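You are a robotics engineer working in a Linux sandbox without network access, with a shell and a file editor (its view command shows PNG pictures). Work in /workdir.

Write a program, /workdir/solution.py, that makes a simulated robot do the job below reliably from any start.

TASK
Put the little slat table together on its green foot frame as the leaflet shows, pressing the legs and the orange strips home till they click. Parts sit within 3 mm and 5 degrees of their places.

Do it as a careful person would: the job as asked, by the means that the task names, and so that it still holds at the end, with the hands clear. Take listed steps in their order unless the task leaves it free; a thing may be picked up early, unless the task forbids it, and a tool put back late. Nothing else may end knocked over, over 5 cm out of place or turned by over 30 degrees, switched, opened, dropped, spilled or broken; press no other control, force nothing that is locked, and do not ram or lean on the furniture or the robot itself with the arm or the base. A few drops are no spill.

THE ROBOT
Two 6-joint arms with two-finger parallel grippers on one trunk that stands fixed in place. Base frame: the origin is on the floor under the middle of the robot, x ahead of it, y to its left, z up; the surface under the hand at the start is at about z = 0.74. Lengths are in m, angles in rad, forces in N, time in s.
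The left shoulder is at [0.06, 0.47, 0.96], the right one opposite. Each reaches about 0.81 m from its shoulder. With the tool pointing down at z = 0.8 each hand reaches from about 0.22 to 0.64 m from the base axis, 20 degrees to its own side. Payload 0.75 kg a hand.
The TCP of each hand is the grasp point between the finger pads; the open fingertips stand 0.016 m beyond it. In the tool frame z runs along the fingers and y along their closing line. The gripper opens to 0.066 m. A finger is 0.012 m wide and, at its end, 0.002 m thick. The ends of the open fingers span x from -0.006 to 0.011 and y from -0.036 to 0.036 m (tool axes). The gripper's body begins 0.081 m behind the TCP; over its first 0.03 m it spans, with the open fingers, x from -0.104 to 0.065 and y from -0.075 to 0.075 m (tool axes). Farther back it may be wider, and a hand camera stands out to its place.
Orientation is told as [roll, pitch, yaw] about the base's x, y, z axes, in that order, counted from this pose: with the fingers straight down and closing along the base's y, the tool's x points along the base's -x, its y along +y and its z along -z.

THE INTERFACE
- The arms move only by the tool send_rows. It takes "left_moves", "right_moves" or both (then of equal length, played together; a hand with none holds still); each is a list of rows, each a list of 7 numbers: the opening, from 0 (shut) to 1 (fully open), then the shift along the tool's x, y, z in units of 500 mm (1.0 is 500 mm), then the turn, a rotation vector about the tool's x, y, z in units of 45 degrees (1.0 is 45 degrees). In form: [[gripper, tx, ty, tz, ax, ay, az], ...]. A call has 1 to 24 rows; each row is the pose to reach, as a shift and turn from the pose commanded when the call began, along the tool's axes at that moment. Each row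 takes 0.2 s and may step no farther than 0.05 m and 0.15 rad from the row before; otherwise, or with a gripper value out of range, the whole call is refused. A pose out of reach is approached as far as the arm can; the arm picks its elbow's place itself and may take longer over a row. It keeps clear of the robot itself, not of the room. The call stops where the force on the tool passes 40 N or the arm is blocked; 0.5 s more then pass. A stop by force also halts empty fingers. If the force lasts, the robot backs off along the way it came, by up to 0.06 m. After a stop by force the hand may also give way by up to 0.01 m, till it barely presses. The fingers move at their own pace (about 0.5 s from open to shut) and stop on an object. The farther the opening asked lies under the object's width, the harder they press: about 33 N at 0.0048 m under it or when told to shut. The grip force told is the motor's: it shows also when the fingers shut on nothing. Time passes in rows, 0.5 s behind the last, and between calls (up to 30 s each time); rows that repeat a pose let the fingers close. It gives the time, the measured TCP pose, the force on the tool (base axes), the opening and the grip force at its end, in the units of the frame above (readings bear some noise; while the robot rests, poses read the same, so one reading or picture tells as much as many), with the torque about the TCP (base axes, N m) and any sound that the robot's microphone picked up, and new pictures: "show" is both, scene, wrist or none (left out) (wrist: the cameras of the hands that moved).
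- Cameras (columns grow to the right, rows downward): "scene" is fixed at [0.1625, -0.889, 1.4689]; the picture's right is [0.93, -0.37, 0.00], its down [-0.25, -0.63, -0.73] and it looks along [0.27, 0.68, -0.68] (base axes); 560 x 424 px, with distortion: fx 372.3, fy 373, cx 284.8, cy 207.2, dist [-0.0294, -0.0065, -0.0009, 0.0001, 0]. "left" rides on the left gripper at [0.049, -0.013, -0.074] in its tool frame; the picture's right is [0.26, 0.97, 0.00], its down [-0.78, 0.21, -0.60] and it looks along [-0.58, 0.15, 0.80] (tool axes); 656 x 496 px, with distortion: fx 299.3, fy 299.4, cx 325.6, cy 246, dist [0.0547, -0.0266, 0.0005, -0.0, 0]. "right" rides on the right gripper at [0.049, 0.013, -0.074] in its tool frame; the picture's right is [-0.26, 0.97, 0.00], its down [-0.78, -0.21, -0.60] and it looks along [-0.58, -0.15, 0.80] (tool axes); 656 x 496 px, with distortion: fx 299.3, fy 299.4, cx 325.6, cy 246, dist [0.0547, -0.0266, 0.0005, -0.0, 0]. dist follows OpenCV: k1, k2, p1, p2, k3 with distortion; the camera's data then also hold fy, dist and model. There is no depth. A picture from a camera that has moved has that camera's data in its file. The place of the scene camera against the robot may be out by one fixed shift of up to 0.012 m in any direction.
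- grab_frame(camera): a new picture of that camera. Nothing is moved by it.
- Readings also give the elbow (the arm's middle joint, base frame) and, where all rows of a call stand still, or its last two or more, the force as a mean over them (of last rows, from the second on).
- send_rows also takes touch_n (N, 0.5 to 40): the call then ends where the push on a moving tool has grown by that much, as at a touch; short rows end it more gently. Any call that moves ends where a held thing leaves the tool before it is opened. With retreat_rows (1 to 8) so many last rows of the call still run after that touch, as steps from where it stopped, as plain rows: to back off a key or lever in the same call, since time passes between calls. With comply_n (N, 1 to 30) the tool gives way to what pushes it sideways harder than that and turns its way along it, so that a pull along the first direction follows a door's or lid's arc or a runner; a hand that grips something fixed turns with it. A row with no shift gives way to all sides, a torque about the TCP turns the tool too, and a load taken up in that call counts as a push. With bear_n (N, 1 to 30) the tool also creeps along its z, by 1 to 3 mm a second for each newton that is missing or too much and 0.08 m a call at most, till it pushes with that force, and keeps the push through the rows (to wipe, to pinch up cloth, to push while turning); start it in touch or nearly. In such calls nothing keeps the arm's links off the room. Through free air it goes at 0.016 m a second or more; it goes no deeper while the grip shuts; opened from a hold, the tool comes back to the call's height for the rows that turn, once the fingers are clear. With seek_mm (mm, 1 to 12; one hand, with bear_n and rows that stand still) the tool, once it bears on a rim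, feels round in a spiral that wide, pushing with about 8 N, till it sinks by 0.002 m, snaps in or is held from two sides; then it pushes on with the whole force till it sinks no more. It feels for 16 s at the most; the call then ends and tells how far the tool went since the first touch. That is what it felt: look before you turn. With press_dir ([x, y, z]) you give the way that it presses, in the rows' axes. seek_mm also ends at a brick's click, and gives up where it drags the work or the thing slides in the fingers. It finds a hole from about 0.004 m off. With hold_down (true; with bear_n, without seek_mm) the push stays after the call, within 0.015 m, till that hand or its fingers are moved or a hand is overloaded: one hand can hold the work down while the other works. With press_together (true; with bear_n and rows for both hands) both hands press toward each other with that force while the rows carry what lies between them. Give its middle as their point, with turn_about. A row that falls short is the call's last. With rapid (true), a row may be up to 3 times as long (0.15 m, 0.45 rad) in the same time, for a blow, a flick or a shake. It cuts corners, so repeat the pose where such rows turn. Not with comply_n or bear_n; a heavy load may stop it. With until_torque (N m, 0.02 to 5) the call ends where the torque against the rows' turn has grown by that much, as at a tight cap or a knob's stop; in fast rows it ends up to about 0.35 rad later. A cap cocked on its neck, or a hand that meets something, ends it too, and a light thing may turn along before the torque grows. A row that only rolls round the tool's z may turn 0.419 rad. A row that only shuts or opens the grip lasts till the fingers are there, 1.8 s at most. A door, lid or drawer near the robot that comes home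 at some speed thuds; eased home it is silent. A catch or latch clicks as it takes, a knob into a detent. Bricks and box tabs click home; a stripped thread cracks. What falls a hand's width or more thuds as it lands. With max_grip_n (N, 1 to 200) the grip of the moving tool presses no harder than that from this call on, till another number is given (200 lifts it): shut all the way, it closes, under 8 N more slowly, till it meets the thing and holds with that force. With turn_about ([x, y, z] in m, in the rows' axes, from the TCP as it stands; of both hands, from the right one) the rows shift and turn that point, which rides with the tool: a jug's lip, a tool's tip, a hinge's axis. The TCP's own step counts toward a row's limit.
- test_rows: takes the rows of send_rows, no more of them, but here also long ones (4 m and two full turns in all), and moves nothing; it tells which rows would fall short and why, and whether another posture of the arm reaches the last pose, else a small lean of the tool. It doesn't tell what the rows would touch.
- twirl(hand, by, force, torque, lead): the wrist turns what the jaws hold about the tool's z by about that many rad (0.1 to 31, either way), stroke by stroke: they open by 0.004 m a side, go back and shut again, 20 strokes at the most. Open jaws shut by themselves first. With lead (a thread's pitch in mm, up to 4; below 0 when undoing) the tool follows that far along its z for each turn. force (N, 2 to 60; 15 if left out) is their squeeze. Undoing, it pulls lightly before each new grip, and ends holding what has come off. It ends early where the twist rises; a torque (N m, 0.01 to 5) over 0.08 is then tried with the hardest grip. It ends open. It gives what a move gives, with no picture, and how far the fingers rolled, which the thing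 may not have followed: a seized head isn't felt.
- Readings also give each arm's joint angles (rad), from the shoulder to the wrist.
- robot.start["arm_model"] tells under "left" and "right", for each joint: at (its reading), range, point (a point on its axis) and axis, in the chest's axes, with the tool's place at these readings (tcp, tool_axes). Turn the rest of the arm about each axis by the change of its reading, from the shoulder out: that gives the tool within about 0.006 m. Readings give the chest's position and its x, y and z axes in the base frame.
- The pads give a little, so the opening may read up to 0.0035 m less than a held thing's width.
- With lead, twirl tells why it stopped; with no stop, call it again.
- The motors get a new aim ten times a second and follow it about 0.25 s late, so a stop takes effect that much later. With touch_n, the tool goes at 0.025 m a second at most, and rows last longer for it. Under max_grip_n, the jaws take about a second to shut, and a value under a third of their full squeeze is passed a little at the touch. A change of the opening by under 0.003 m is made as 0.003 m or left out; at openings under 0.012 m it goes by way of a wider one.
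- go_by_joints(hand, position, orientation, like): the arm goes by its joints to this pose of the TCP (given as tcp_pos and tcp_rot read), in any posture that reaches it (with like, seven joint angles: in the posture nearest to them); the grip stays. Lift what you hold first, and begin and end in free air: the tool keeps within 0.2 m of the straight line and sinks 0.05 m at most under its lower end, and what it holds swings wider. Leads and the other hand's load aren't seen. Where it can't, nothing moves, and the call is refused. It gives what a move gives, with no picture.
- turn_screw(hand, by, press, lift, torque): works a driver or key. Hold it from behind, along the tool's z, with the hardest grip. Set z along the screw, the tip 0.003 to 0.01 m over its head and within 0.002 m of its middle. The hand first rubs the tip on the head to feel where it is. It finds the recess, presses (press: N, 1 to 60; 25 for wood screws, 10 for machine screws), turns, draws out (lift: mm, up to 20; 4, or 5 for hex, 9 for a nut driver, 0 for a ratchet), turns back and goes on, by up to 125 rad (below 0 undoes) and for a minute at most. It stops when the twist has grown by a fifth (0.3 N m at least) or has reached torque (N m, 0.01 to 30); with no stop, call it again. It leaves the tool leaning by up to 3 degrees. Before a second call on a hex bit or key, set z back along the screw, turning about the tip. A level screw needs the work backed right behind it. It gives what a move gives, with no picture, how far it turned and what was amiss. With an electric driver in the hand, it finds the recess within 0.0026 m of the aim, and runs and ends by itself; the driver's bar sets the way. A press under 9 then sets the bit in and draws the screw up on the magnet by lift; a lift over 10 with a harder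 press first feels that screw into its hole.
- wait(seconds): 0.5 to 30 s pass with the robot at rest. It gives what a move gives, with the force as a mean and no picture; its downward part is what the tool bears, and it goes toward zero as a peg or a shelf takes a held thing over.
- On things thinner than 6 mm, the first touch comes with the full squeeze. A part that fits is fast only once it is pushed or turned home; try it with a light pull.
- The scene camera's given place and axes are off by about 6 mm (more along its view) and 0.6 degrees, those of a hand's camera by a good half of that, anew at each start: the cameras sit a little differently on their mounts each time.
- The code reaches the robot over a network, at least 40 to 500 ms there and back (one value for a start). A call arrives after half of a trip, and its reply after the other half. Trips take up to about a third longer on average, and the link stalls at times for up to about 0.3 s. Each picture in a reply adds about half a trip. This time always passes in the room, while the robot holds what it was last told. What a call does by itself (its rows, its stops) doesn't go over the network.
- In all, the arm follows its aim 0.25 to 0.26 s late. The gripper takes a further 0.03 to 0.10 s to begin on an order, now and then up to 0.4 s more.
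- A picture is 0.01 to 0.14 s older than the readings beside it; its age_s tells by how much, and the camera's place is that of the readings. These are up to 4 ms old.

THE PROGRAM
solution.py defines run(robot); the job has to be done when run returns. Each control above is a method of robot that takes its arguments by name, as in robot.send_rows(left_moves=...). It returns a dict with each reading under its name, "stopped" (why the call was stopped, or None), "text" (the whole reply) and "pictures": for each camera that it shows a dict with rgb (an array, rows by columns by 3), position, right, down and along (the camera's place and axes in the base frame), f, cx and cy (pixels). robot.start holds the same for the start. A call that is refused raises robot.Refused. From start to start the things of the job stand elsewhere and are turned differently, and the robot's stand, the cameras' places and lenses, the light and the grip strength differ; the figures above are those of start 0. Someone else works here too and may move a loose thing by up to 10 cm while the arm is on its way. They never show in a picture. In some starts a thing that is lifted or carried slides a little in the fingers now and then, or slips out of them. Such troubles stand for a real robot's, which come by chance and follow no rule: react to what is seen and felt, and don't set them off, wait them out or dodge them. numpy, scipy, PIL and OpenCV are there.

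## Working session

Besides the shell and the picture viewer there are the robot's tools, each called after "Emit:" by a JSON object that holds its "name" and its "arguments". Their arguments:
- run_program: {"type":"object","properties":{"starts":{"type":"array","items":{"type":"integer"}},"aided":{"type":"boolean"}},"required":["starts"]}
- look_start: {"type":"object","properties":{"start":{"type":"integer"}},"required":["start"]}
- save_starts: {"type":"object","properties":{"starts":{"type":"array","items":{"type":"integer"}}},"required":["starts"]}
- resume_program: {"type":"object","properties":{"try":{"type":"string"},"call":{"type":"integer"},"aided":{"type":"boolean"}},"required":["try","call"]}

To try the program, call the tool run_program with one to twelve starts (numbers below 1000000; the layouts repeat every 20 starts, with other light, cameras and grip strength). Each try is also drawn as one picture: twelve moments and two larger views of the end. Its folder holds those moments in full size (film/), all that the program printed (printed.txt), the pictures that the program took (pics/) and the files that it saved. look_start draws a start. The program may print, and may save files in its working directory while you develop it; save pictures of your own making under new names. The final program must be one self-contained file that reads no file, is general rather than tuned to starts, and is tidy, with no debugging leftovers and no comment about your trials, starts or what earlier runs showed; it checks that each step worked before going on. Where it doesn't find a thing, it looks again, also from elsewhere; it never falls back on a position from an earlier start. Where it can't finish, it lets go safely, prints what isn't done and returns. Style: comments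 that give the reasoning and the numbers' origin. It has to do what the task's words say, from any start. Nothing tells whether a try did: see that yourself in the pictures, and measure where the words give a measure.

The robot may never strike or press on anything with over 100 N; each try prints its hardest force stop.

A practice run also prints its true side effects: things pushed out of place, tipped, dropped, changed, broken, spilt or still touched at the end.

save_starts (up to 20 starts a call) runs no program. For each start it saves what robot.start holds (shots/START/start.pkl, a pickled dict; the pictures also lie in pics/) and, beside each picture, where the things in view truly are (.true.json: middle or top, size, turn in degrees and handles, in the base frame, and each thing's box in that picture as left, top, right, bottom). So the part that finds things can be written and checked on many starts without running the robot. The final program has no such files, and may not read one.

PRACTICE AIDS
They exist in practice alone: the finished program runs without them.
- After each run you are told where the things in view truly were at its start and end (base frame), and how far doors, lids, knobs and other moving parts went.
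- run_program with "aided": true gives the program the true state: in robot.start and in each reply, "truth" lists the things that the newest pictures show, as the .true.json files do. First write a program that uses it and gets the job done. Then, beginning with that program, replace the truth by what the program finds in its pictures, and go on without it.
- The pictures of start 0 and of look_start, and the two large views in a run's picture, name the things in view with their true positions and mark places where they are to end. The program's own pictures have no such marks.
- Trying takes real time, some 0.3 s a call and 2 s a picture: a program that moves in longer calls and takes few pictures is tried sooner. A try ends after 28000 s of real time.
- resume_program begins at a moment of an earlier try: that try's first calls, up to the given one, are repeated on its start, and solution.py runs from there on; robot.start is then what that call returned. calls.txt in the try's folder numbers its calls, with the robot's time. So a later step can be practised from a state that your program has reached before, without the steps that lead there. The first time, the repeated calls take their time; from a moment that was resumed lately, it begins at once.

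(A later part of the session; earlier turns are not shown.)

View /workdir/v/m_scene_0.png

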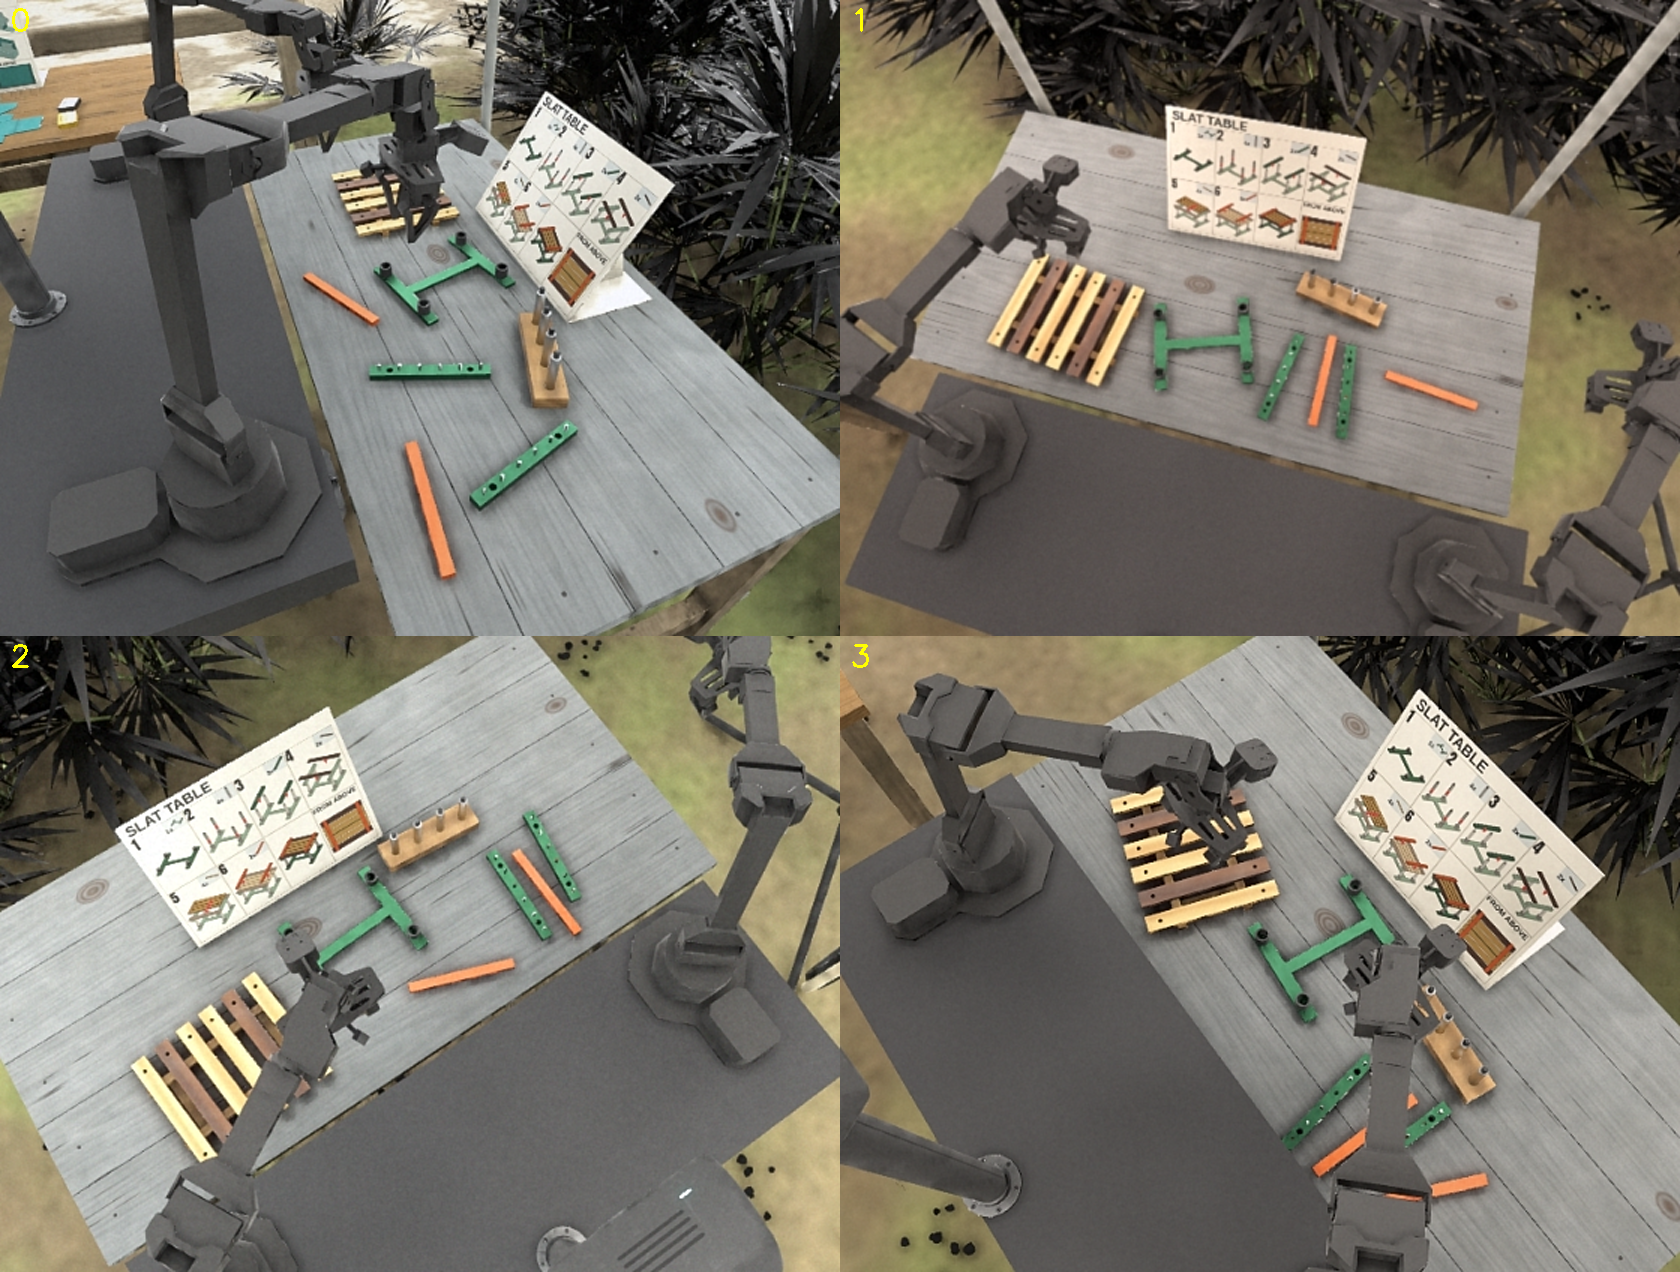

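View /workdir/v/m_scene_1.png

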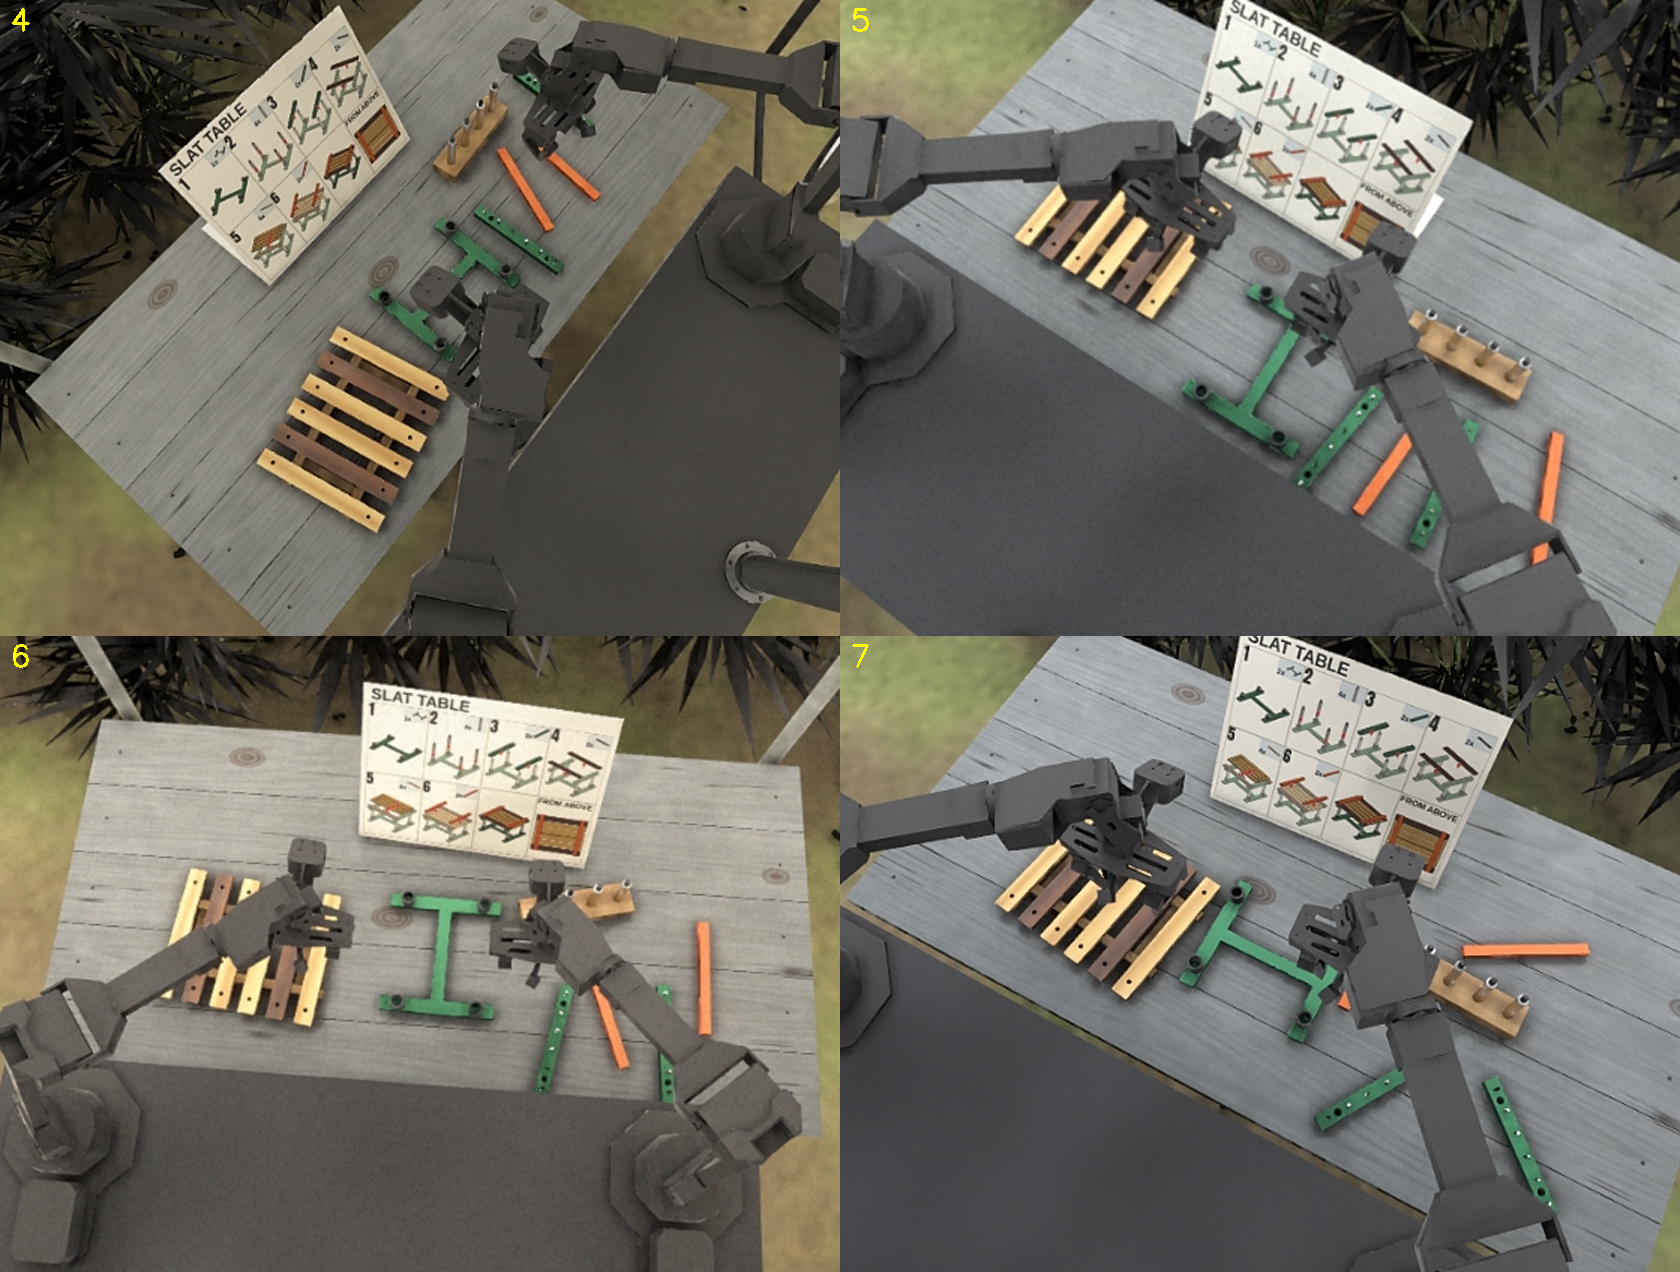

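View /workdir/v/m_scene_2.png

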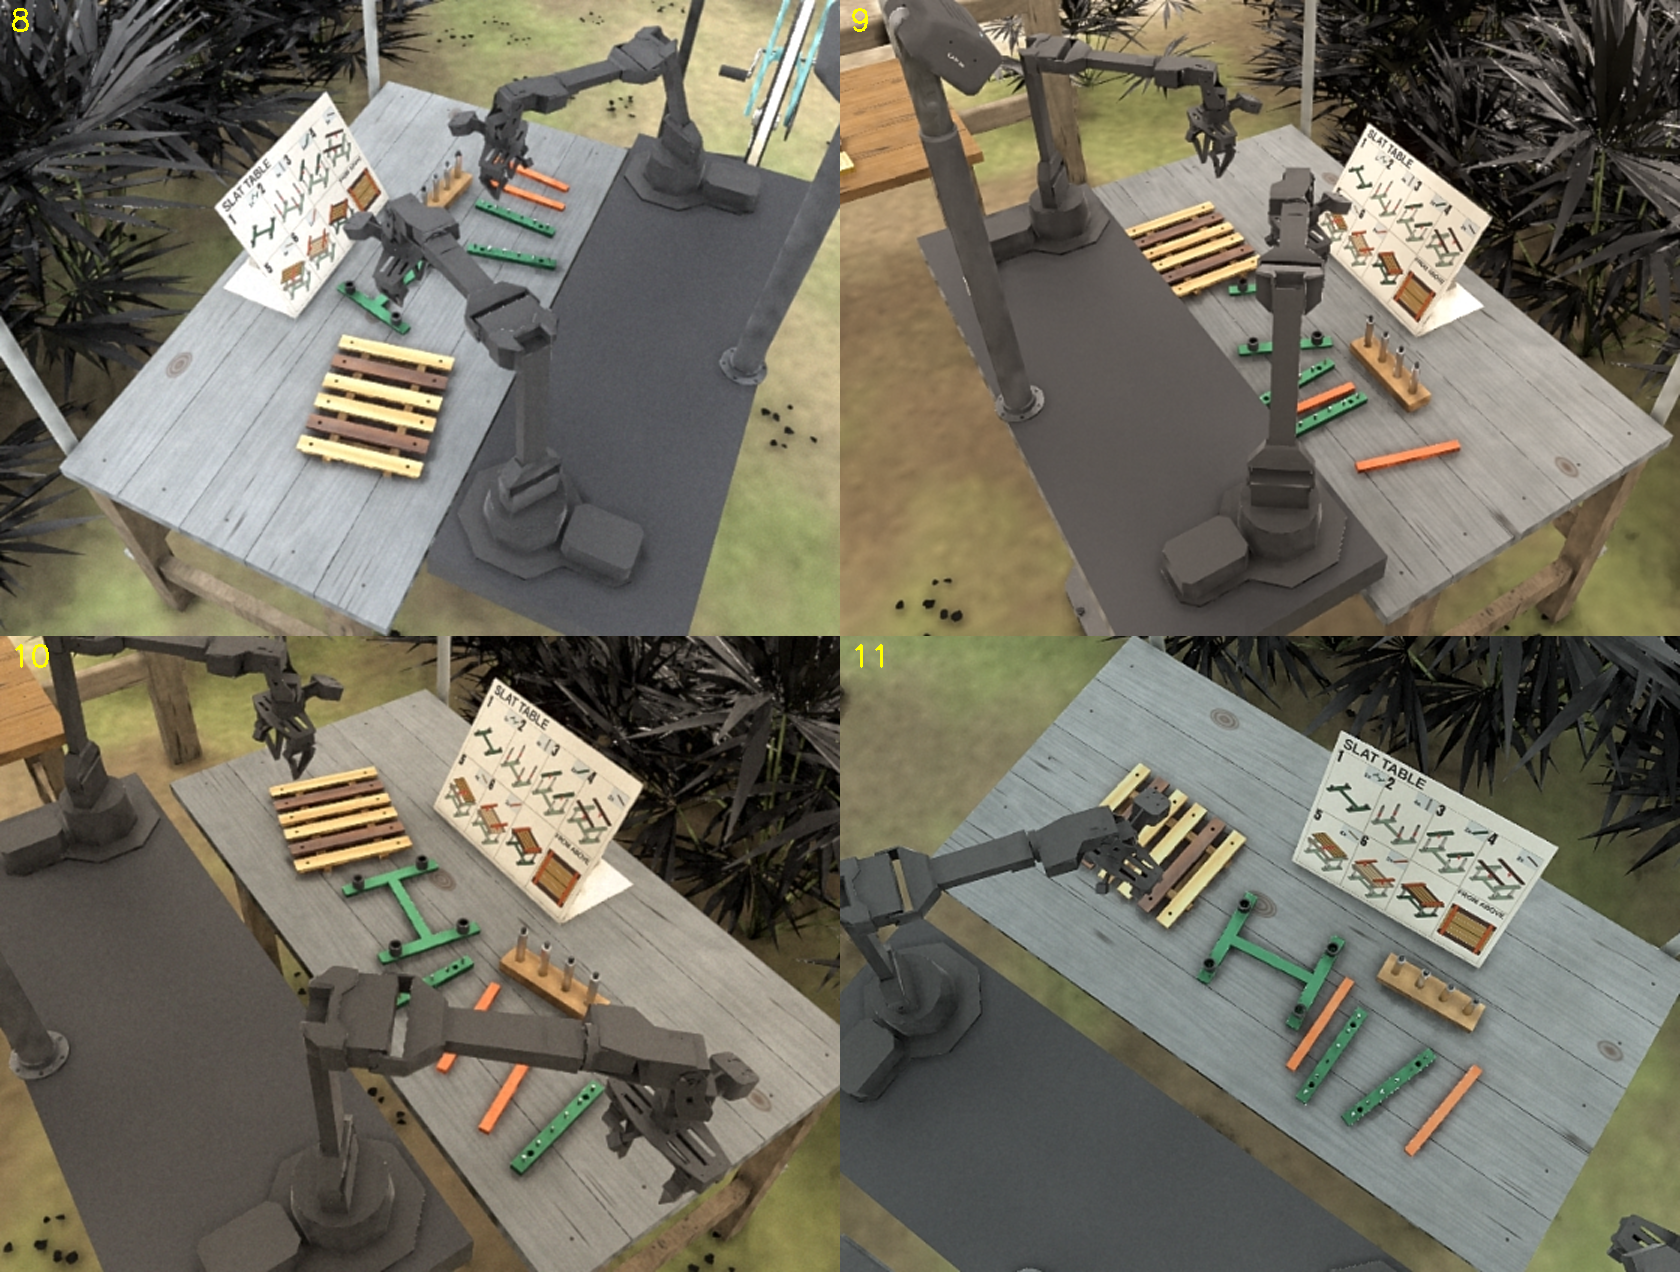

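View /workdir/v/m_scene_4.png

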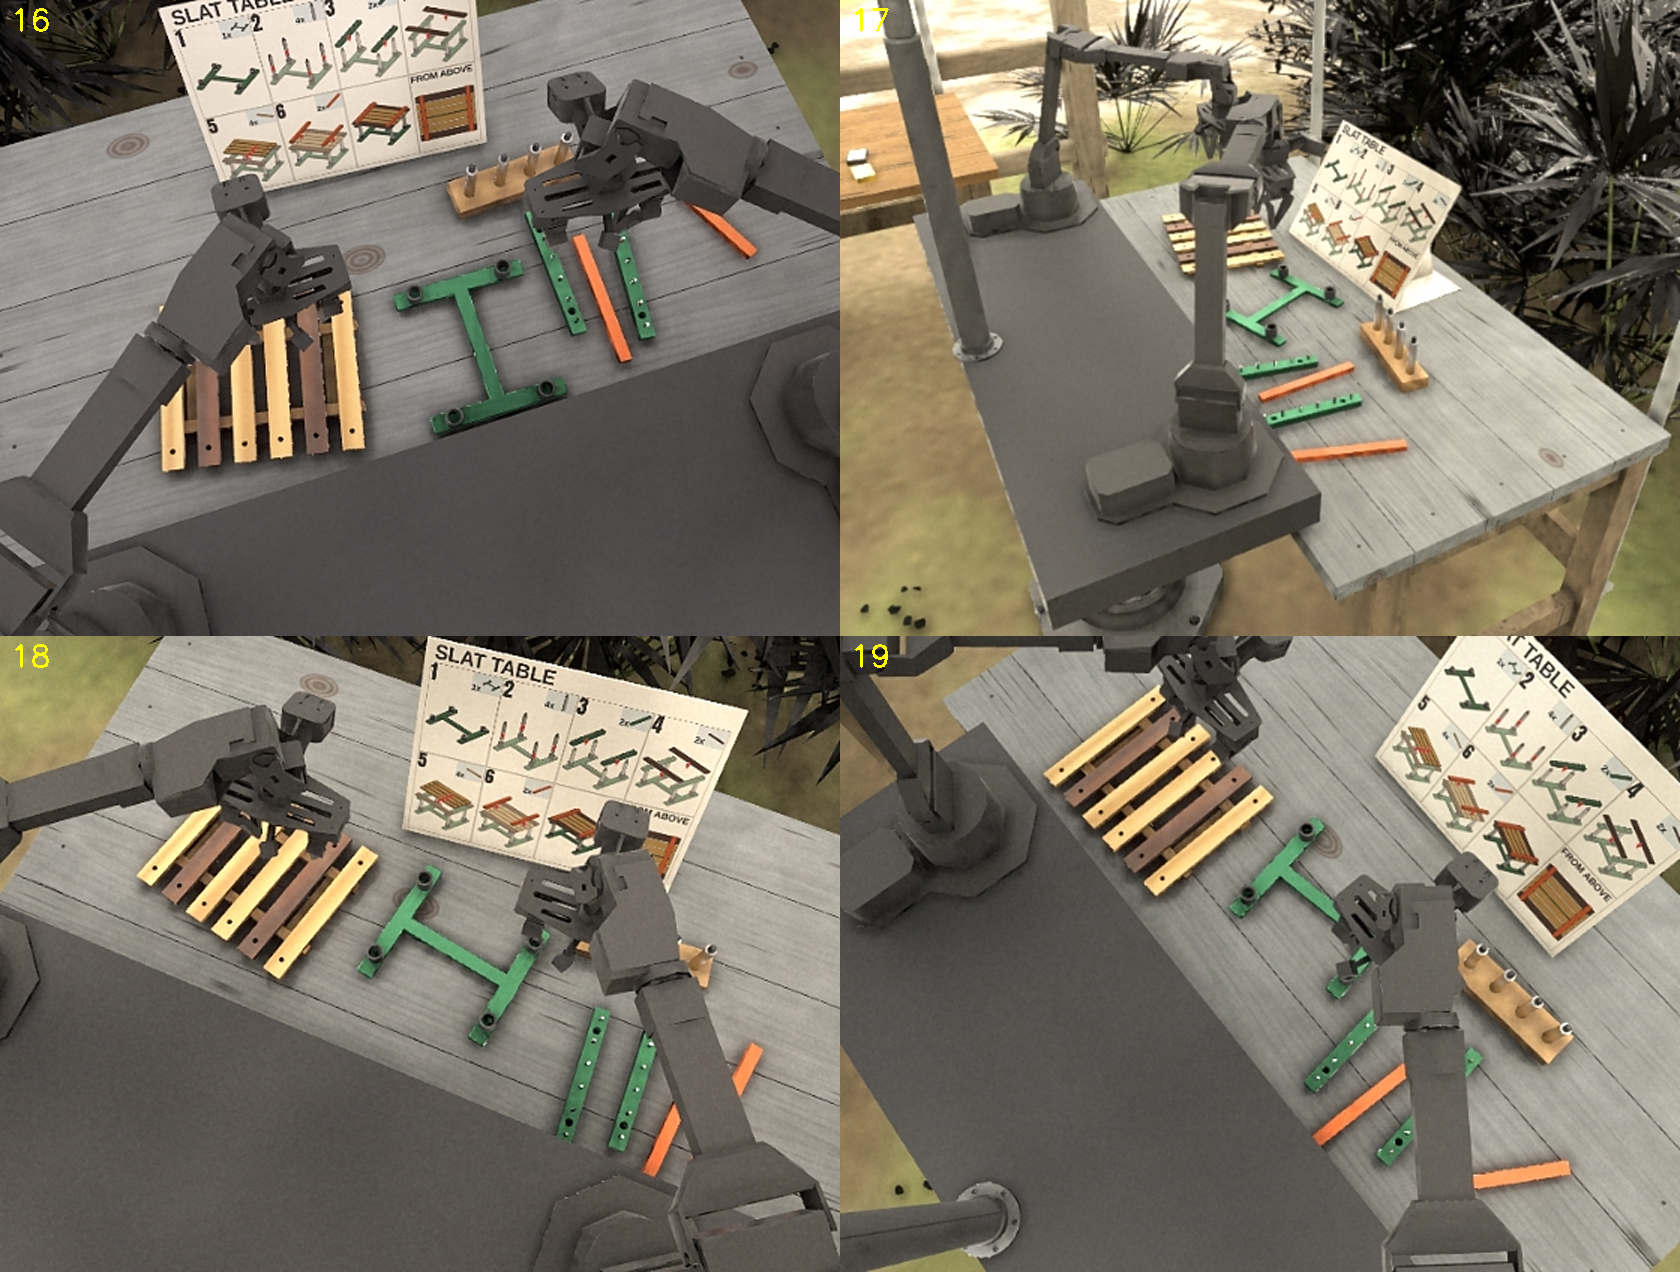

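```bash
cd /workdir; cat > dev/lay.py <<'E'
import json, numpy as np
for s in range(20):
    allt={}
    for c in ['scene','left','right']:
        for x in json.load(open(f'shots/{s}/pics/000_{c}.true.json'))['things']:
            allt[(x['name'],tuple(x['centre']))]=x
    t=list(allt.values())
    def g(n): return ' '.join(f"({x['centre'][0]:.3f},{x['centre'][1]:.3f},{x['yaw']:.0f})" for x in t if x['name']==n)
    print(s,'F',g('foot frame'),'R',g('pegged rail'),'K',g('keeper strip'))
    print('    L',g('table leg'),' rest',g('slat rest'), set(x['name'] for x in t)-{'foot frame','pegged rail','keeper strip','table leg','slat rest','pale slat','dark slat'})
    sl=sorted([x for x in t if x['name'].endswith(' slat')],key=lambda x:x['centre'][1])
    print('    S',''.join(x['name'][0] for x in sl),sl[0]['centre'],sl[-1]['centre'],sl[0]['yaw'], set(tuple(x['size']) for x in t).__len__())
E
python3 dev/lay.py
```

```text
0 F (0.511,-0.075,13) R (0.389,-0.305,-111) (0.454,-0.521,-73) K (0.297,-0.060,26) (0.296,-0.527,-7)
    L (0.607,-0.280,-112) (0.588,-0.326,-112) (0.570,-0.373,-112) (0.551,-0.419,-112)  rest (0.514,0.253,-92) set()
    S pdppdp [0.51, 0.128, 0.756] [0.518, 0.378, 0.756] -2.0 6
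1 F (0.398,0.109,109) R (0.368,-0.080,-100) (0.372,-0.224,-84) K (0.384,-0.169,-90) (0.419,-0.402,-6)
    L (0.587,-0.094,-100) (0.578,-0.143,-100) (0.569,-0.192,-100) (0.560,-0.242,-100)  rest (0.379,0.424,-96) set()
    S pdppdp [0.365, 0.3, 0.756] [0.392, 0.549, 0.756] -6.0 6
2 F (0.472,-0.013,94) R (0.393,-0.429,-98) (0.363,-0.327,-93) K (0.291,-0.143,160) (0.338,-0.376,-89)
    L (0.566,-0.174,-94) (0.563,-0.224,-94) (0.559,-0.273,-94) (0.555,-0.323,-94)  rest (0.377,0.306,-84) set()
    S pdppdp [0.39, 0.182, 0.756] [0.365, 0.431, 0.756] 6.0 6
3 F (0.454,0.027,174) R (0.285,-0.188,-81) (0.333,-0.308,-91) K (0.301,-0.265,-91) (0.318,-0.391,-115)
    L (0.512,-0.155,-97) (0.505,-0.204,-97) (0.499,-0.254,-97) (0.493,-0.304,-97)  rest  {'leg holder'}
    S pdppdp [0.332, 0.206, 0.756] [0.412, 0.443, 0.756] -19.0 6
4 F (0.469,-0.090,-92) R (0.420,-0.258,-90) (0.557,-0.565,85) K (0.477,-0.356,-114) (0.451,-0.447,-99)
    L (0.625,-0.303,-85) (0.629,-0.352,-85) (0.633,-0.402,-85) (0.637,-0.452,-85)  rest  {'leg holder'}
    S pdppdp [0.453, 0.09, 0.756] [0.404, 0.336, 0.756] 11.0 6
5 F (0.325,-0.043,1) R (0.278,-0.187,-99) (0.310,-0.354,-88) K (0.305,-0.275,-96) (0.367,-0.495,-75)
    L (0.496,-0.215,-88) (0.497,-0.265,-88) (0.499,-0.315,-88) (0.500,-0.365,-88)  rest  {'leg holder'}
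    S pdppdp [0.409, 0.177, 0.756] [0.406, 0.427, 0.756] 1.0 6
6 F (0.417,-0.085,-1) R (0.278,-0.288,-102) (0.288,-0.481,-88) K (0.338,-0.378,-71) (0.411,-0.552,-90)
    L (0.505,-0.248,-76) (0.517,-0.296,-76) (0.529,-0.345,-76) (0.542,-0.393,-76)  rest  {'leg holder'}
    S pdppdp [0.393, 0.13, 0.756] [0.423, 0.378, 0.756] -7.0 6
7 F (0.435,-0.070,-90) R (0.347,-0.526,-44) (0.325,-0.307,-122) K (0.518,-0.209,90) (0.640,-0.429,-151)
    L (0.528,-0.287,-93) (0.525,-0.337,-93) (0.522,-0.387,-93) (0.519,-0.437,-93)  rest (0.407,0.213,-98) set()
    S pdppdp [0.389, 0.089, 0.756] [0.425, 0.336, 0.756] -8.0 6
8 F (0.518,0.019,-105) R (0.329,-0.157,-80) (0.369,-0.278,-95) K (0.390,-0.443,82) (0.377,-0.366,-92)
    L (0.563,-0.187,-97) (0.557,-0.237,-97) (0.550,-0.286,-97) (0.544,-0.336,-97)  rest (0.416,0.327,-79) set()
    S pdppdp [0.439, 0.204, 0.756] [0.392, 0.45, 0.756] 11.0 6
9 F (0.376,0.030,-114) R (0.291,-0.159,-85) (0.292,-0.260,-90) K (0.291,-0.217,-94) (0.377,-0.420,-107)
    L (0.476,-0.160,-91) (0.475,-0.210,-91) (0.474,-0.260,-91) (0.474,-0.310,-91)  rest  {'leg holder'}
    S pdppdp [0.321, 0.208, 0.756] [0.325, 0.458, 0.756] -1.0 6
10 F (0.481,0.019,-100) R (0.398,-0.156,-89) (0.416,-0.504,102) K (0.415,-0.270,-63) (0.407,-0.400,-64)
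    L (0.568,-0.211,-76) (0.580,-0.260,-76) (0.592,-0.308,-76) (0.604,-0.357,-76)  rest (0.500,0.325,-105) set()
    S pdppdp [0.467, 0.205, 0.756] [0.533, 0.446, 0.756] -15.0 6
11 F (0.501,0.023,97) R (0.414,-0.173,89) (0.424,-0.290,-108) K (0.451,-0.123,-89) (0.445,-0.393,83)
    L (0.611,-0.184,-86) (0.614,-0.234,-86) (0.617,-0.284,-86) (0.620,-0.333,-86)  rest (0.564,0.354,-93) set()
    S pdppdp [0.558, 0.229, 0.756] [0.571, 0.479, 0.756] -3.0 6
12 F (0.492,0.028,-63) R (0.358,-0.154,-90) (0.371,-0.259,-87) K (0.335,-0.199,-88) (0.428,-0.406,-20)
    L (0.559,-0.200,-97) (0.553,-0.250,-97) (0.547,-0.299,-97) (0.541,-0.349,-97)  rest (0.391,0.343,-97) set()
    S pdppdp [0.376, 0.219, 0.756] [0.407, 0.467, 0.756] -7.0 6
13 F (0.339,-0.071,-13) R (0.320,-0.249,-100) (0.299,-0.368,-89) K (0.278,-0.317,-91) (0.267,-0.499,166)
    L (0.527,-0.291,-91) (0.527,-0.341,-91) (0.526,-0.391,-91) (0.526,-0.441,-91)  rest (0.363,0.278,-76) set()
    S pdppdp [0.393, 0.156, 0.756] [0.333, 0.399, 0.756] 14.0 6
14 F (0.472,0.079,-11) R (0.304,-0.129,-70) (0.575,-0.349,-83) K (0.278,0.113,18) (0.334,-0.349,66)
    L (0.508,-0.104,-106) (0.494,-0.153,-106) (0.481,-0.201,-106) (0.467,-0.249,-106)  rest  {'leg holder'}
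    S pdppdp [0.401, 0.265, 0.756] [0.389, 0.514, 0.756] 3.0 6
15 F (0.456,-0.009,-177) R (0.245,-0.082,37) (0.557,-0.321,-3) K (0.323,-0.221,-83) (0.281,-0.384,-113)
    L (0.488,-0.181,-88) (0.489,-0.231,-88) (0.490,-0.281,-88) (0.492,-0.331,-88)  rest (0.357,0.298,-77) set()
    S pdppdp [0.385, 0.176, 0.756] [0.33, 0.42, 0.756] 13.0 6
16 F (0.303,-0.068,180) R (0.374,-0.213,-90) (0.337,-0.318,-97) K (0.315,-0.265,-91) (0.401,-0.468,-65)
    L (0.529,-0.129,-87) (0.532,-0.179,-87) (0.535,-0.229,-87) (0.537,-0.278,-87)  rest (0.351,0.247,-101) set()
    S pdppdp [0.328, 0.125, 0.756] [0.375, 0.37, 0.756] -11.0 6
17 F (0.412,-0.018,20) R (0.288,-0.207,-101) (0.300,-0.353,-97) K (0.341,-0.274,-89) (0.312,-0.471,71)
    L (0.541,-0.211,-99) (0.533,-0.260,-99) (0.525,-0.310,-99) (0.517,-0.359,-99)  rest (0.422,0.299,-101) set()
    S pdppdp [0.398, 0.176, 0.756] [0.445, 0.422, 0.756] -11.0 6
18 F (0.382,-0.126,-99) R (0.279,-0.360,-88) (0.304,-0.433,-90) K (0.314,-0.560,80) (0.261,-0.495,-97)
    L (0.478,-0.306,-85) (0.482,-0.356,-85) (0.490,-0.456,-85)  rest (0.392,0.202,-103) {'leg holder'}
    S pdppdp [0.363, 0.081, 0.756] [0.42, 0.324, 0.756] -13.0 7
19 F (0.414,0.071,-80) R (0.322,-0.111,-83) (0.337,-0.249,-83) K (0.275,-0.188,-91) (0.341,-0.379,-121)
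    L (0.515,-0.133,-86) (0.519,-0.183,-86) (0.523,-0.232,-86) (0.526,-0.282,-86)  rest (0.334,0.387,-86) set()
    S pdppdp [0.342, 0.263, 0.756] [0.326, 0.512, 0.756] 4.0 6
```

```bash
cd /workdir; cat > dev/lib0.py <<'E'
import numpy as np, cv2, pickle, time
from scipy.spatial.transform import Rotation as Rot
R0=np.diag([-1.,1,-1])
def rpy2R(r): return Rot.from_euler('xyz',r).as_matrix()@R0
def T_(R,p):
    T=np.eye(4);T[:3,:3]=R;T[:3,3]=p;return T
def pose(p,rpy): return T_(rpy2R(rpy),p)
LOG=[]
class Arm:
    def __init__(s,robot,side):
        s.robot=robot;s.side=side;s.r=robot.start;s.cmd=s.meas();s.g=1.0
    def meas(s): return pose(s.r[s.side+'_tcp_pos'],s.r[s.side+'_tcp_rot'])
    def row(s,T,g):
        D=np.linalg.inv(s.cmd)@T
        return [float(g)]+list(map(float,D[:3,3]/0.5))+list(map(float,Rot.from_matrix(D[:3,:3]).as_rotvec()/(np.pi/4)))
    def go(s,T,g=None,step=0.03,astep=0.12,hold=0,show='none',**kw):
        if g is None: g=s.g
        A=s.cmd.copy()
        rv=Rot.from_matrix(A[:3,:3].T@T[:3,:3]).as_rotvec()
        n=int(max(1,np.ceil(np.linalg.norm(T[:3,3]-A[:3,3])/step),np.ceil(np.linalg.norm(rv)/astep)))
        Ts=[T_(A[:3,:3]@Rot.from_rotvec(rv*(i/n)).as_matrix(),A[:3,3]+(T[:3,3]-A[:3,3])*i/n) for i in range(1,n+1)]+[T]*hold
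        return s.play(Ts,g,show,**kw)
    def play(s,Ts,g,show='none',**kw):
        while Ts:
            part,Ts=Ts[:24],Ts[24:]
            s.r=s.robot.send_rows(**{s.side+'_moves':[s.row(t,g) for t in part]},show=show if not Ts else 'none',**kw)
            s.cmd=part[-1].copy();s.g=g
            LOG.append((s.side,s.cmd.copy(),s.r))
            if s.r['stopped']:
                print('STOPPED',s.r['stopped']);break
        return s.r
    def err(s):
        M=s.meas()
        return np.round((M[:3,3]-s.cmd[:3,3])*1000,1),np.round(np.degrees(Rot.from_matrix(M[:3,:3]@s.cmd[:3,:3].T).as_rotvec()),2)
def save():
    pickle.dump(LOG,open('log.pkl','wb'))
E
cat > dev/e1.py <<'E'
def run(robot):
    tr=robot.start['truth']
    print(type(tr), tr if isinstance(tr,dict) else tr[:3])
    R=Arm(robot,'right');L=Arm(robot,'left')
    L.go(pose([0.35,0.45,1.0],[0,0,0]))
    print(L.r['text']); print(L.r.keys()); print(L.err())
    # leaflet
    for p,r in [([0.48,-0.10,0.98],[0,-0.35,0]),([0.52,-0.03,0.98],[0,-0.35,0]),([0.52,-0.2,0.98],[0,-0.35,0]),([0.54,-0.2,0.90],[0,-0.35,0]),([0.54,-0.03,0.90],[0,-0.35,0])]:
        r=R.go(pose(p,r),show='wrist',hold=2); print(R.err())
    print(r['text'])
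    R.go(pose([0.45,-0.1,0.95],[0,0,0]))
    for p,r in [([0.45,-0.075,0.90],[0,0,0.2]),([0.44,-0.075,0.82],[0,0,0.2]),([0.44,-0.2,0.9],[0,0,0]),([0.36,-0.295,0.80],[0,0,-0.37]),([0.40,-0.31,0.9],[0,0,-0.37]),([0.54,-0.33,0.88],[0,0,-0.37]),([0.40,-0.45,0.9],[0,0,0]),([0.296,-0.50,0.80],[0,0,-1.0])]:
        r=R.go(pose(p,r),show='wrist',hold=2); print(R.err())
    for p,r in [([0.48,0.25,0.90],[0,0,0]),([0.42,0.228,0.80],[0,0,0])]:
        r=L.go(pose(p,r),show='wrist',hold=2); print(L.err())
    save()
E
cat dev/lib0.py dev/e1.py > solution.py
```

```text
(no output)
```

Emit:
{"name": "run_program", "arguments": {"starts": [0], "aided": true}}

```text
start 0: the program ran to its end; ended at 36 s after 17 calls; force stops 0; side effects: none; picture: runs/003_start0/film.png
truly, at the start (base frame, m): foot frame middle [0.511, -0.075, 0.757], turned 13.0 degrees; pegged rail middle [0.389, -0.305, 0.754], turned -111.0 degrees; pegged rail middle [0.454, -0.521, 0.754], turned -73.0 degrees; dark slat middle [0.516, 0.328, 0.756], turned -2.0 degrees; pale slat middle [0.518, 0.378, 0.756], turned -2.0 degrees; pale slat middle [0.515, 0.278, 0.756], turned -2.0 degrees; pale slat middle [0.513, 0.228, 0.756], turned -2.0 degrees; pale slat middle [0.51, 0.128, 0.756], turned -2.0 degrees; dark slat middle [0.511, 0.178, 0.756], turned -2.0 degrees; table leg middle [0.607, -0.28, 0.797], turned -112.0 degrees; table leg middle [0.588, -0.326, 0.797], turned -112.0 degrees; table leg middle [0.57, -0.373, 0.797], turned -112.0 degrees; table leg middle [0.551, -0.419, 0.797], turned -112.0 degrees; keeper strip middle [0.297, -0.06, 0.746], turned 26.0 degrees; keeper strip middle [0.296, -0.527, 0.746], turned -7.0 degrees; slat rest middle [0.514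, 0.253, 0.746], turned -92.0 degrees
truly, at the end (base frame, m): foot frame middle [0.511, -0.075, 0.757], turned 13.0 degrees; pegged rail middle [0.389, -0.305, 0.754], turned -111.0 degrees; pegged rail middle [0.454, -0.521, 0.754], turned -73.0 degrees; dark slat middle [0.516, 0.328, 0.756], turned -2.0 degrees; pale slat middle [0.518, 0.378, 0.756], turned -2.0 degrees; pale slat middle [0.515, 0.278, 0.756], turned -2.0 degrees; pale slat middle [0.513, 0.228, 0.756], turned -2.0 degrees; pale slat middle [0.51, 0.128, 0.756], turned -2.0 degrees; dark slat middle [0.511, 0.178, 0.756], turned -2.0 degrees; table leg middle [0.607, -0.28, 0.797], turned -112.0 degrees; table leg middle [0.588, -0.326, 0.797], turned -112.0 degrees; table leg middle [0.57, -0.373, 0.797], turned -112.0 degrees; table leg middle [0.551, -0.419, 0.797], turned -112.0 degrees; keeper strip middle [0.296, -0.527, 0.746], turned -7.0 degrees; slat rest middle [0.514, 0.253, 0.746], turned -92.0 degrees; leg holder middle [0.579, -0.35, 0.753], turned -112.0 degrees
nt angles: [0.648, 0.15, 0.0, 1.541, 0.0, 1.473, 0.642]
right_elbow: [0.1431, -0.4071, 1.248]
left joints allow a turn about the tool's z of: [2.967, -2.967]
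chest position: [0.0002, 0.0, 0.9601]
chest axes: [[1.0, 0.0, 0.0], [0.0, 1.0, 0.0], [0.0, 0.0, 1.0]]
dict_keys(['stopped', 'text', 'time_s', 'left_tcp_pos', 'left_tcp_rot', 'left_ft_force', 'left_torque', 'left_gripper_width', 'left_grip_force', 'left_joint angles', 'left_elbow', 'right_tcp_pos', 'right_tcp_rot', 'right_ft_force', 'right_torque', 'right_gripper_width', 'right_grip_force', 'right_joint angles', 'right_elbow', "left joints allow a turn about the tool's z of", 'chest position', 'chest axes', 'truth', 'pictures'])
(array([ 1.7, -0.6, -3. ]), array([-0.57,  0.29,  0.  ]))
(array([ 1.7, -1.7, -3.4]), array([-0.27,  0.46, -0.27]))
(array([ -7.3, -21. ,  -0.2]), array([ 0.16,  0.06, -0.57]))
(array([-10.6, -16.9, -12. ]), array([-0.48,  0.86, -0.35]))
(array([ -9.6, -15.7,   2.5]), array([ 0.38, -0.23,  0.31]))
(array([ -9.2, -18. ,  -2. ]), array([-0.27,  0.34, -0.21]))
time_s: 13.0
left_tcp_pos: [0.3511, 0.4495, 0.9966]
left_tcp_rot: [-0.012, 0.005, -0.002]
left_ft_force: [3.5, -0.7, 0.5]
left_mean force: [3.16, -0.68, 0.48]
left_torque: [0.03, 0.04, 0.1]
left_gripper_width: 0.066
left_grip_force: 0.1
left_joint angles: [0.061, -0.194, 0.0, 1.998, 0.014, 1.342, 0.056]
left_elbow: [0.0609, 0.4698, 1.2659]
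right_tcp_pos: [0.5308, -0.048, 0.898]
right_tcp_rot: [-0.005, -0.344, -0.002]
right_ft_force: [-8.9, -9.4, -1.6]
right_mean force: [-7.72, -8.18, -0.79]
right_torque: [0.1, 0.03, -0.02]
right_gripper_width: 0.066
right_grip_force: 0.0
right_joint angles: [0.808, 1.002, 0.0, 0.518, -0.255, 1.388, 0.827]
right_elbow: [0.257, -0.2641, 1.071]
right joints allow a turn about the tool's z of: [2.094, -3.84]
chest position: [0.0002, 0.0, 0.9601]
chest axes: [[1.0, 0.0, 0.0], [0.0, 1.0, 0.0], [0.0, 0.0, 1.0]]
(array([-10. , -18.5,   0.3]), array([-0.1 , -0.08, -0.63]))
(array([ -7.7, -17.7,   1.7]), array([ 0.21, -0.48, -0.23]))
(array([ -9.7, -18. ,  -9.9]), array([-0.4 ,  0.57, -0.23]))
(array([-11. , -16. ,  -2.4]), array([-0.03,  0.25,  0.69]))
(array([-16.2, -18.7,  -9.3]), array([-0.19,  0.93,  0.18]))
(array([-17.8, -16.3,  -4.2]), array([0.32, 0.18, 0.11]))
(array([-12.7, -15.9,  -8.1]), array([ 0.69,  0.4 , -0.  ]))
(array([ -6.9, -12.6,  -1.6]), array([ 0.72, -0.69,  0.8 ]))
(array([0.3, 1.7, 0.1]), array([-0.57,  0.17, -0.11]))
(array([ 3. , -3.5,  8.5]), array([-0.86, -0.51, -0.12]))
```

```bash
cd /workdir; ls -R runs/003_start0 | head -80; cat runs/003_start0/calls.txt | cut -c1-250; head -c 1500 runs/003_start0/printed.txt; python3 -c "
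import pickle
L=pickle.load(open('runs/003_start0/log.pkl','rb'))
for s,c,r in L[1:4]: print(c[:3,3]); print(r['text'])
print(L[3][2]['truth'])
"
```

```text
runs/003_start0:
calls.txt
film
film.png
log.pkl
pics
printed.txt
solution.py

runs/003_start0/film:
00_0s.png
01_5s.png
02_5s.png
03_11s.png
04_16s.png
05_16s.png
06_22s.png
07_22s.png
08_28s.png
09_34s.png
10_34s.png
11_36s.png

runs/003_start0/pics:
000_left.json
000_left.png
000_right.json
000_right.png
000_scene.json
000_scene.png
002_right.json
002_right.png
004_right.json
004_right.png
005_right.json
005_right.png
006_right.json
006_right.png
008_right.json
008_right.png
010_right.json
010_right.png
012_right.json
012_right.png
013_right.json
013_right.png
014_right.json
014_right.png
016_right.json
016_right.png
017_right.json
017_right.png
018_right.json
018_right.png
020_right.json
020_right.png
021_left.json
021_left.png
023_left.json
023_left.png
1 3.0 s send_rows
2 5.2 s send_rows
3 6.5 s send_rows
4 9.0 s send_rows
5 10.7 s send_rows
6 13.0 s send_rows
7 14.7 s send_rows
8 16.1 s send_rows
9 17.7 s send_rows
10 19.8 s send_rows
11 22.0 s send_rows
12 23.9 s send_rows
13 26.0 s send_rows
14 28.4 s send_rows
15 31.3 s send_rows
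16 34.1 s send_rows
17 36.0 s send_rows
<class 'list'> [{'name': 'foot frame', 'centre': [0.511, -0.075, 0.757], 'size': [0.216, 0.2, 0.034], 'yaw': 13.0, 'tilt': 0, 'foot_top_z': [0.74, 0.774]}, {'name': 'pegged rail', 'centre': [0.389, -0.305, 0.754], 'size': [0.022, 0.204, 0.028], 'yaw': -111.0, 'tilt': 0, 'foot_top_z': [0.74, 0.768]}, {'name': 'pegged rail', 'centre': [0.454, -0.521, 0.754], 'size': [0.022, 0.204, 0.028], 'yaw': -73.0, 'tilt': 0, 'foot_top_z': [0.74, 0.768]}]
time_s: 3.0
left_tcp_pos: [0.3517, 0.4494, 0.997]
left_tcp_rot: [-0.01, 0.005, 0.0]
left_ft_force: [4.2, -0.7, 0.1]
left_torque: [0.0, 0.04, 0.08]
left_gripper_width: 0.066
left_grip_force: 0.1
left_joint angles: [0.063, -0.19, 0.0, 1.995, 0.012, 1.344, 0.059]
left_elbow: [0.0621, 0.47, 1.2661]
right_tcp_pos: [0.3767, -0.2306, 1.012]
right_tcp_rot: [-0.014, 0.017, 0.005]
right_ft_force: [-2.0, -0.8, -0.5]
right_torque: [0.05, -0.1, 0.0]
right_gripper_width: 0.066
right_grip_force: 0.0
right_joint angles: [0.648, 0.15, 0.0, 1.541, 0.0, 1.473, 0.642]
right_elbow: [0.1431, -0.4071, 1.248]
left joints allow a turn about the tool's z of: [2.967, -2.967]
chest position: [0.0002, 0.0, 0.9601]
chest axes: [[1.0, 0.0, 0.0], [0.0, 1.0, 0.0], [0.0, 0.0, 1.0]]
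dict_keys(['stopped', 'text', 'time_s', 'left_tcp_pos', 'left_tcp_rot', 'left_ft_force', 'left_torque', 'left_gripper_width', 'left_grip_force', 'left_joint angles', 'left_elbow', 'right_tcp_pos', 'right_tcp_rot', 'right_ft_force', 'right_torque', 'right_gripper_width', 'right_grip_force', 'righ[ 0.48 -0.1   0.98]
time_s: 5.2
left_tcp_pos: [0.3515, 0.4493, 0.9968]
left_tcp_rot: [-0.012, 0.005, -0.002]
left_ft_force: [4.2, -0.3, 0.7]
left_mean force: [4.36, -0.85, 1.17]
left_torque: [0.03, 0.05, 0.06]
left_gripper_width: 0.066
left_grip_force: 0.0
left_joint angles: [0.063, -0.192, 0.0, 1.995, 0.012, 1.342, 0.058]
left_elbow: [0.0609, 0.4698, 1.2659]
right_tcp_pos: [0.4817, -0.1017, 0.9766]
right_tcp_rot: [-0.005, -0.342, -0.003]
right_ft_force: [-5.2, -7.1, -1.8]
right_mean force: [-5.15, -5.83, -1.62]
right_torque: [-0.01, 0.05, 0.01]
right_gripper_width: 0.066
right_grip_force: 0.0
right_joint angles: [0.805, 0.574, 0.0, 1.045, -0.258, 1.293, 0.85]
right_elbow: [0.208, -0.3159, 1.18]
right joints allow a turn about the tool's z of: [2.094, -3.84]
chest position: [0.0002, 0.0, 0.9601]
chest axes: [[1.0, 0.0, 0.0], [0.0, 1.0, 0.0], [0.0, 0.0, 1.0]]
[ 0.52 -0.03  0.98]
time_s: 6.5
left_tcp_pos: [0.3514, 0.4494, 0.9967]
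left_tcp_rot: [-0.012, 0.005, -0.002]
left_ft_force: [3.1, -0.3, 1.6]
left_torque: [0.03, 0.07, 0.1]
left_gripper_width: 0.066
left_grip_force: 0.1
left_joint angles: [0.063, -0.192, 0.0, 1.997, 0.012, 1.342, 0.058]
left_elbow: [0.0609, 0.4698, 1.2659]
right_tcp_pos: [0.5127, -0.051, 0.9798]
right_tcp_rot: [0.003, -0.349, -0.011]
right_ft_force: [-4.5, -4.9, -1.1]
right_torque: [0.07, 0.03, -0.06]
right_gripper_width: 0.066
right_grip_force: 0.0
right_joint angles: [0.829, 0.974, 0.0, 0.3, -0.255, 1.625, 0.792]
right_elbow: [0.2502, -0.263, 1.0791]
right hand out of reach, approached as far as the arm can: row 3 (row 3: the arm is stretched; short by 0.022 m and 0.0 rad)
right joints allow a turn about the tool's z of: [2.269, -3.84]
chest position: [0.0002, 0.0, 0.9601]
chest axes: [[1.0, 0.0, 0.0], [0.0, 1.0, 0.0], [0.0, 0.0, 1.0]]
[ 0.52 -0.2   0.98]
time_s: 9.0
left_tcp_pos: [0.3512, 0.4494, 0.9966]
left_tcp_rot: [-0.012, 0.005, -0.002]
left_ft_force: [3.1, -1.0, 0.1]
left_mean force: [3.65, -0.92, 0.7]
left_torque: [0.04, 0.07, 0.05]
left_gripper_width: 0.066
left_grip_force: 0.0
left_joint angles: [0.063, -0.192, 0.0, 1.997, 0.014, 1.342, 0.058]
left_elbow: [0.0609, 0.4698, 1.2659]
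right_tcp_pos: [0.5094, -0.2169, 0.968]
right_tcp_rot: [-0.009, -0.335, -0.003]
right_ft_force: [6.7, 4.4, 0.1]
right_mean force: [6.57, 4.61, 0.44]
right_torque: [-0.08, 0.04, -0.05]
right_gripper_width: 0.066
right_grip_force: 0.0
right_joint angles: [0.586, 0.38, 0.0, 1.391, -0.213, 1.103, 0.661]
right_elbow: [0.1991, -0.3781, 1.216]
right joints allow a turn about the tool's z of: [2.269, -3.665]
chest position: [0.0002, 0.0, 0.9601]
chest axes: [[1.0, 0.0, 0.0], [0.0, 1.0, 0.0], [0.0, 0.0, 1.0]]
[{'name': 'foot frame', 'centre': [0.511, -0.075, 0.757], 'size': [0.216, 0.2, 0.034], 'yaw': 13.0, 'tilt': 0, 'foot_top_z': [0.74, 0.774]}, {'name': 'pegged rail', 'centre': [0.389, -0.305, 0.754], 'size': [0.022, 0.204, 0.028], 'yaw': -111.0, 'tilt': 0, 'foot_top_z': [0.74, 0.768]}, {'name': 'pegged rail', 'centre': [0.454, -0.521, 0.754], 'size': [0.022, 0.204, 0.028], 'yaw': -73.0, 'tilt': 0, 'foot_top_z': [0.74, 0.768]}, {'name': 'dark slat', 'centre': [0.516, 0.328, 0.756], 'size': [0.24, 0.03, 0.008], 'yaw': -2.0, 'tilt': 0, 'foot_top_z': [0.752, 0.76]}, {'name': 'pale slat', 'centre': [0.518, 0.378, 0.756], 'size': [0.24, 0.03, 0.008], 'yaw': -2.0, 'tilt': 0, 'foot_top_z': [0.752, 0.76]}, {'name': 'pale slat', 'centre': [0.515, 0.278, 0.756], 'size': [0.24, 0.03, 0.008], 'yaw': -2.0, 'tilt': 0, 'foot_top_z': [0.752, 0.76]}, {'name': 'pale slat', 'centre': [0.513, 0.228, 0.756], 'size': [0.24, 0.03, 0.008], 'yaw': -2.0, 'tilt': 0, 'foot_top_z': [0.752, 0.76]}, {'name': 'pale slat', 'centre': [0.51, 0.128, 0.756], 'size': [0.24, 0.03, 0.008], 'yaw': -2.0, 'tilt': 0, 'foot_top_z': [0.752, 0.76]}, {'name': 'dark slat', 'centre': [0.511, 0.178, 0.756], 'size': [0.24, 0.03, 0.008], 'yaw': -2.0, 'tilt': 0, 'foot_top_z': [0.752, 0.76]}, {'name': 'table leg', 'centre': [0.607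, -0.28, 0.797], 'size': [0.016, 0.016, 0.102], 'yaw': -112.0, 'tilt': 0, 'foot_top_z': [0.746, 0.848]}, {'name': 'table leg', 'centre': [0.588, -0.326, 0.797], 'size': [0.016, 0.016, 0.102], 'yaw': -112.0, 'tilt': 0, 'foot_top_z': [0.746, 0.848]}, {'name': 'table leg', 'centre': [0.57, -0.373, 0.797], 'size': [0.016, 0.016, 0.102], 'yaw': -112.0, 'tilt': 0, 'foot_top_z': [0.746, 0.848]}, {'name': 'table leg', 'centre': [0.551, -0.419, 0.797], 'size': [0.016, 0.016, 0.102], 'yaw': -112.0, 'tilt': 0, 'foot_top_z': [0.746, 0.848]}, {'name': 'keeper strip', 'centre': [0.297, -0.06, 0.746], 'size': [0.018, 0.204, 0.012], 'yaw': 26.0, 'tilt': 0, 'foot_top_z': [0.74, 0.752]}, {'name': 'keeper strip', 'centre': [0.296, -0.527, 0.746], 'size': [0.018, 0.204, 0.012], 'yaw': -7.0, 'tilt': 0, 'foot_top_z': [0.74, 0.752]}, {'name': 'leg holder', 'centre': [0.579, -0.35, 0.753], 'size': [0.2, 0.055, 0.026], 'yaw': -112.0, 'tilt': 0, 'foot_top_z': [0.74, 0.766]}]
```

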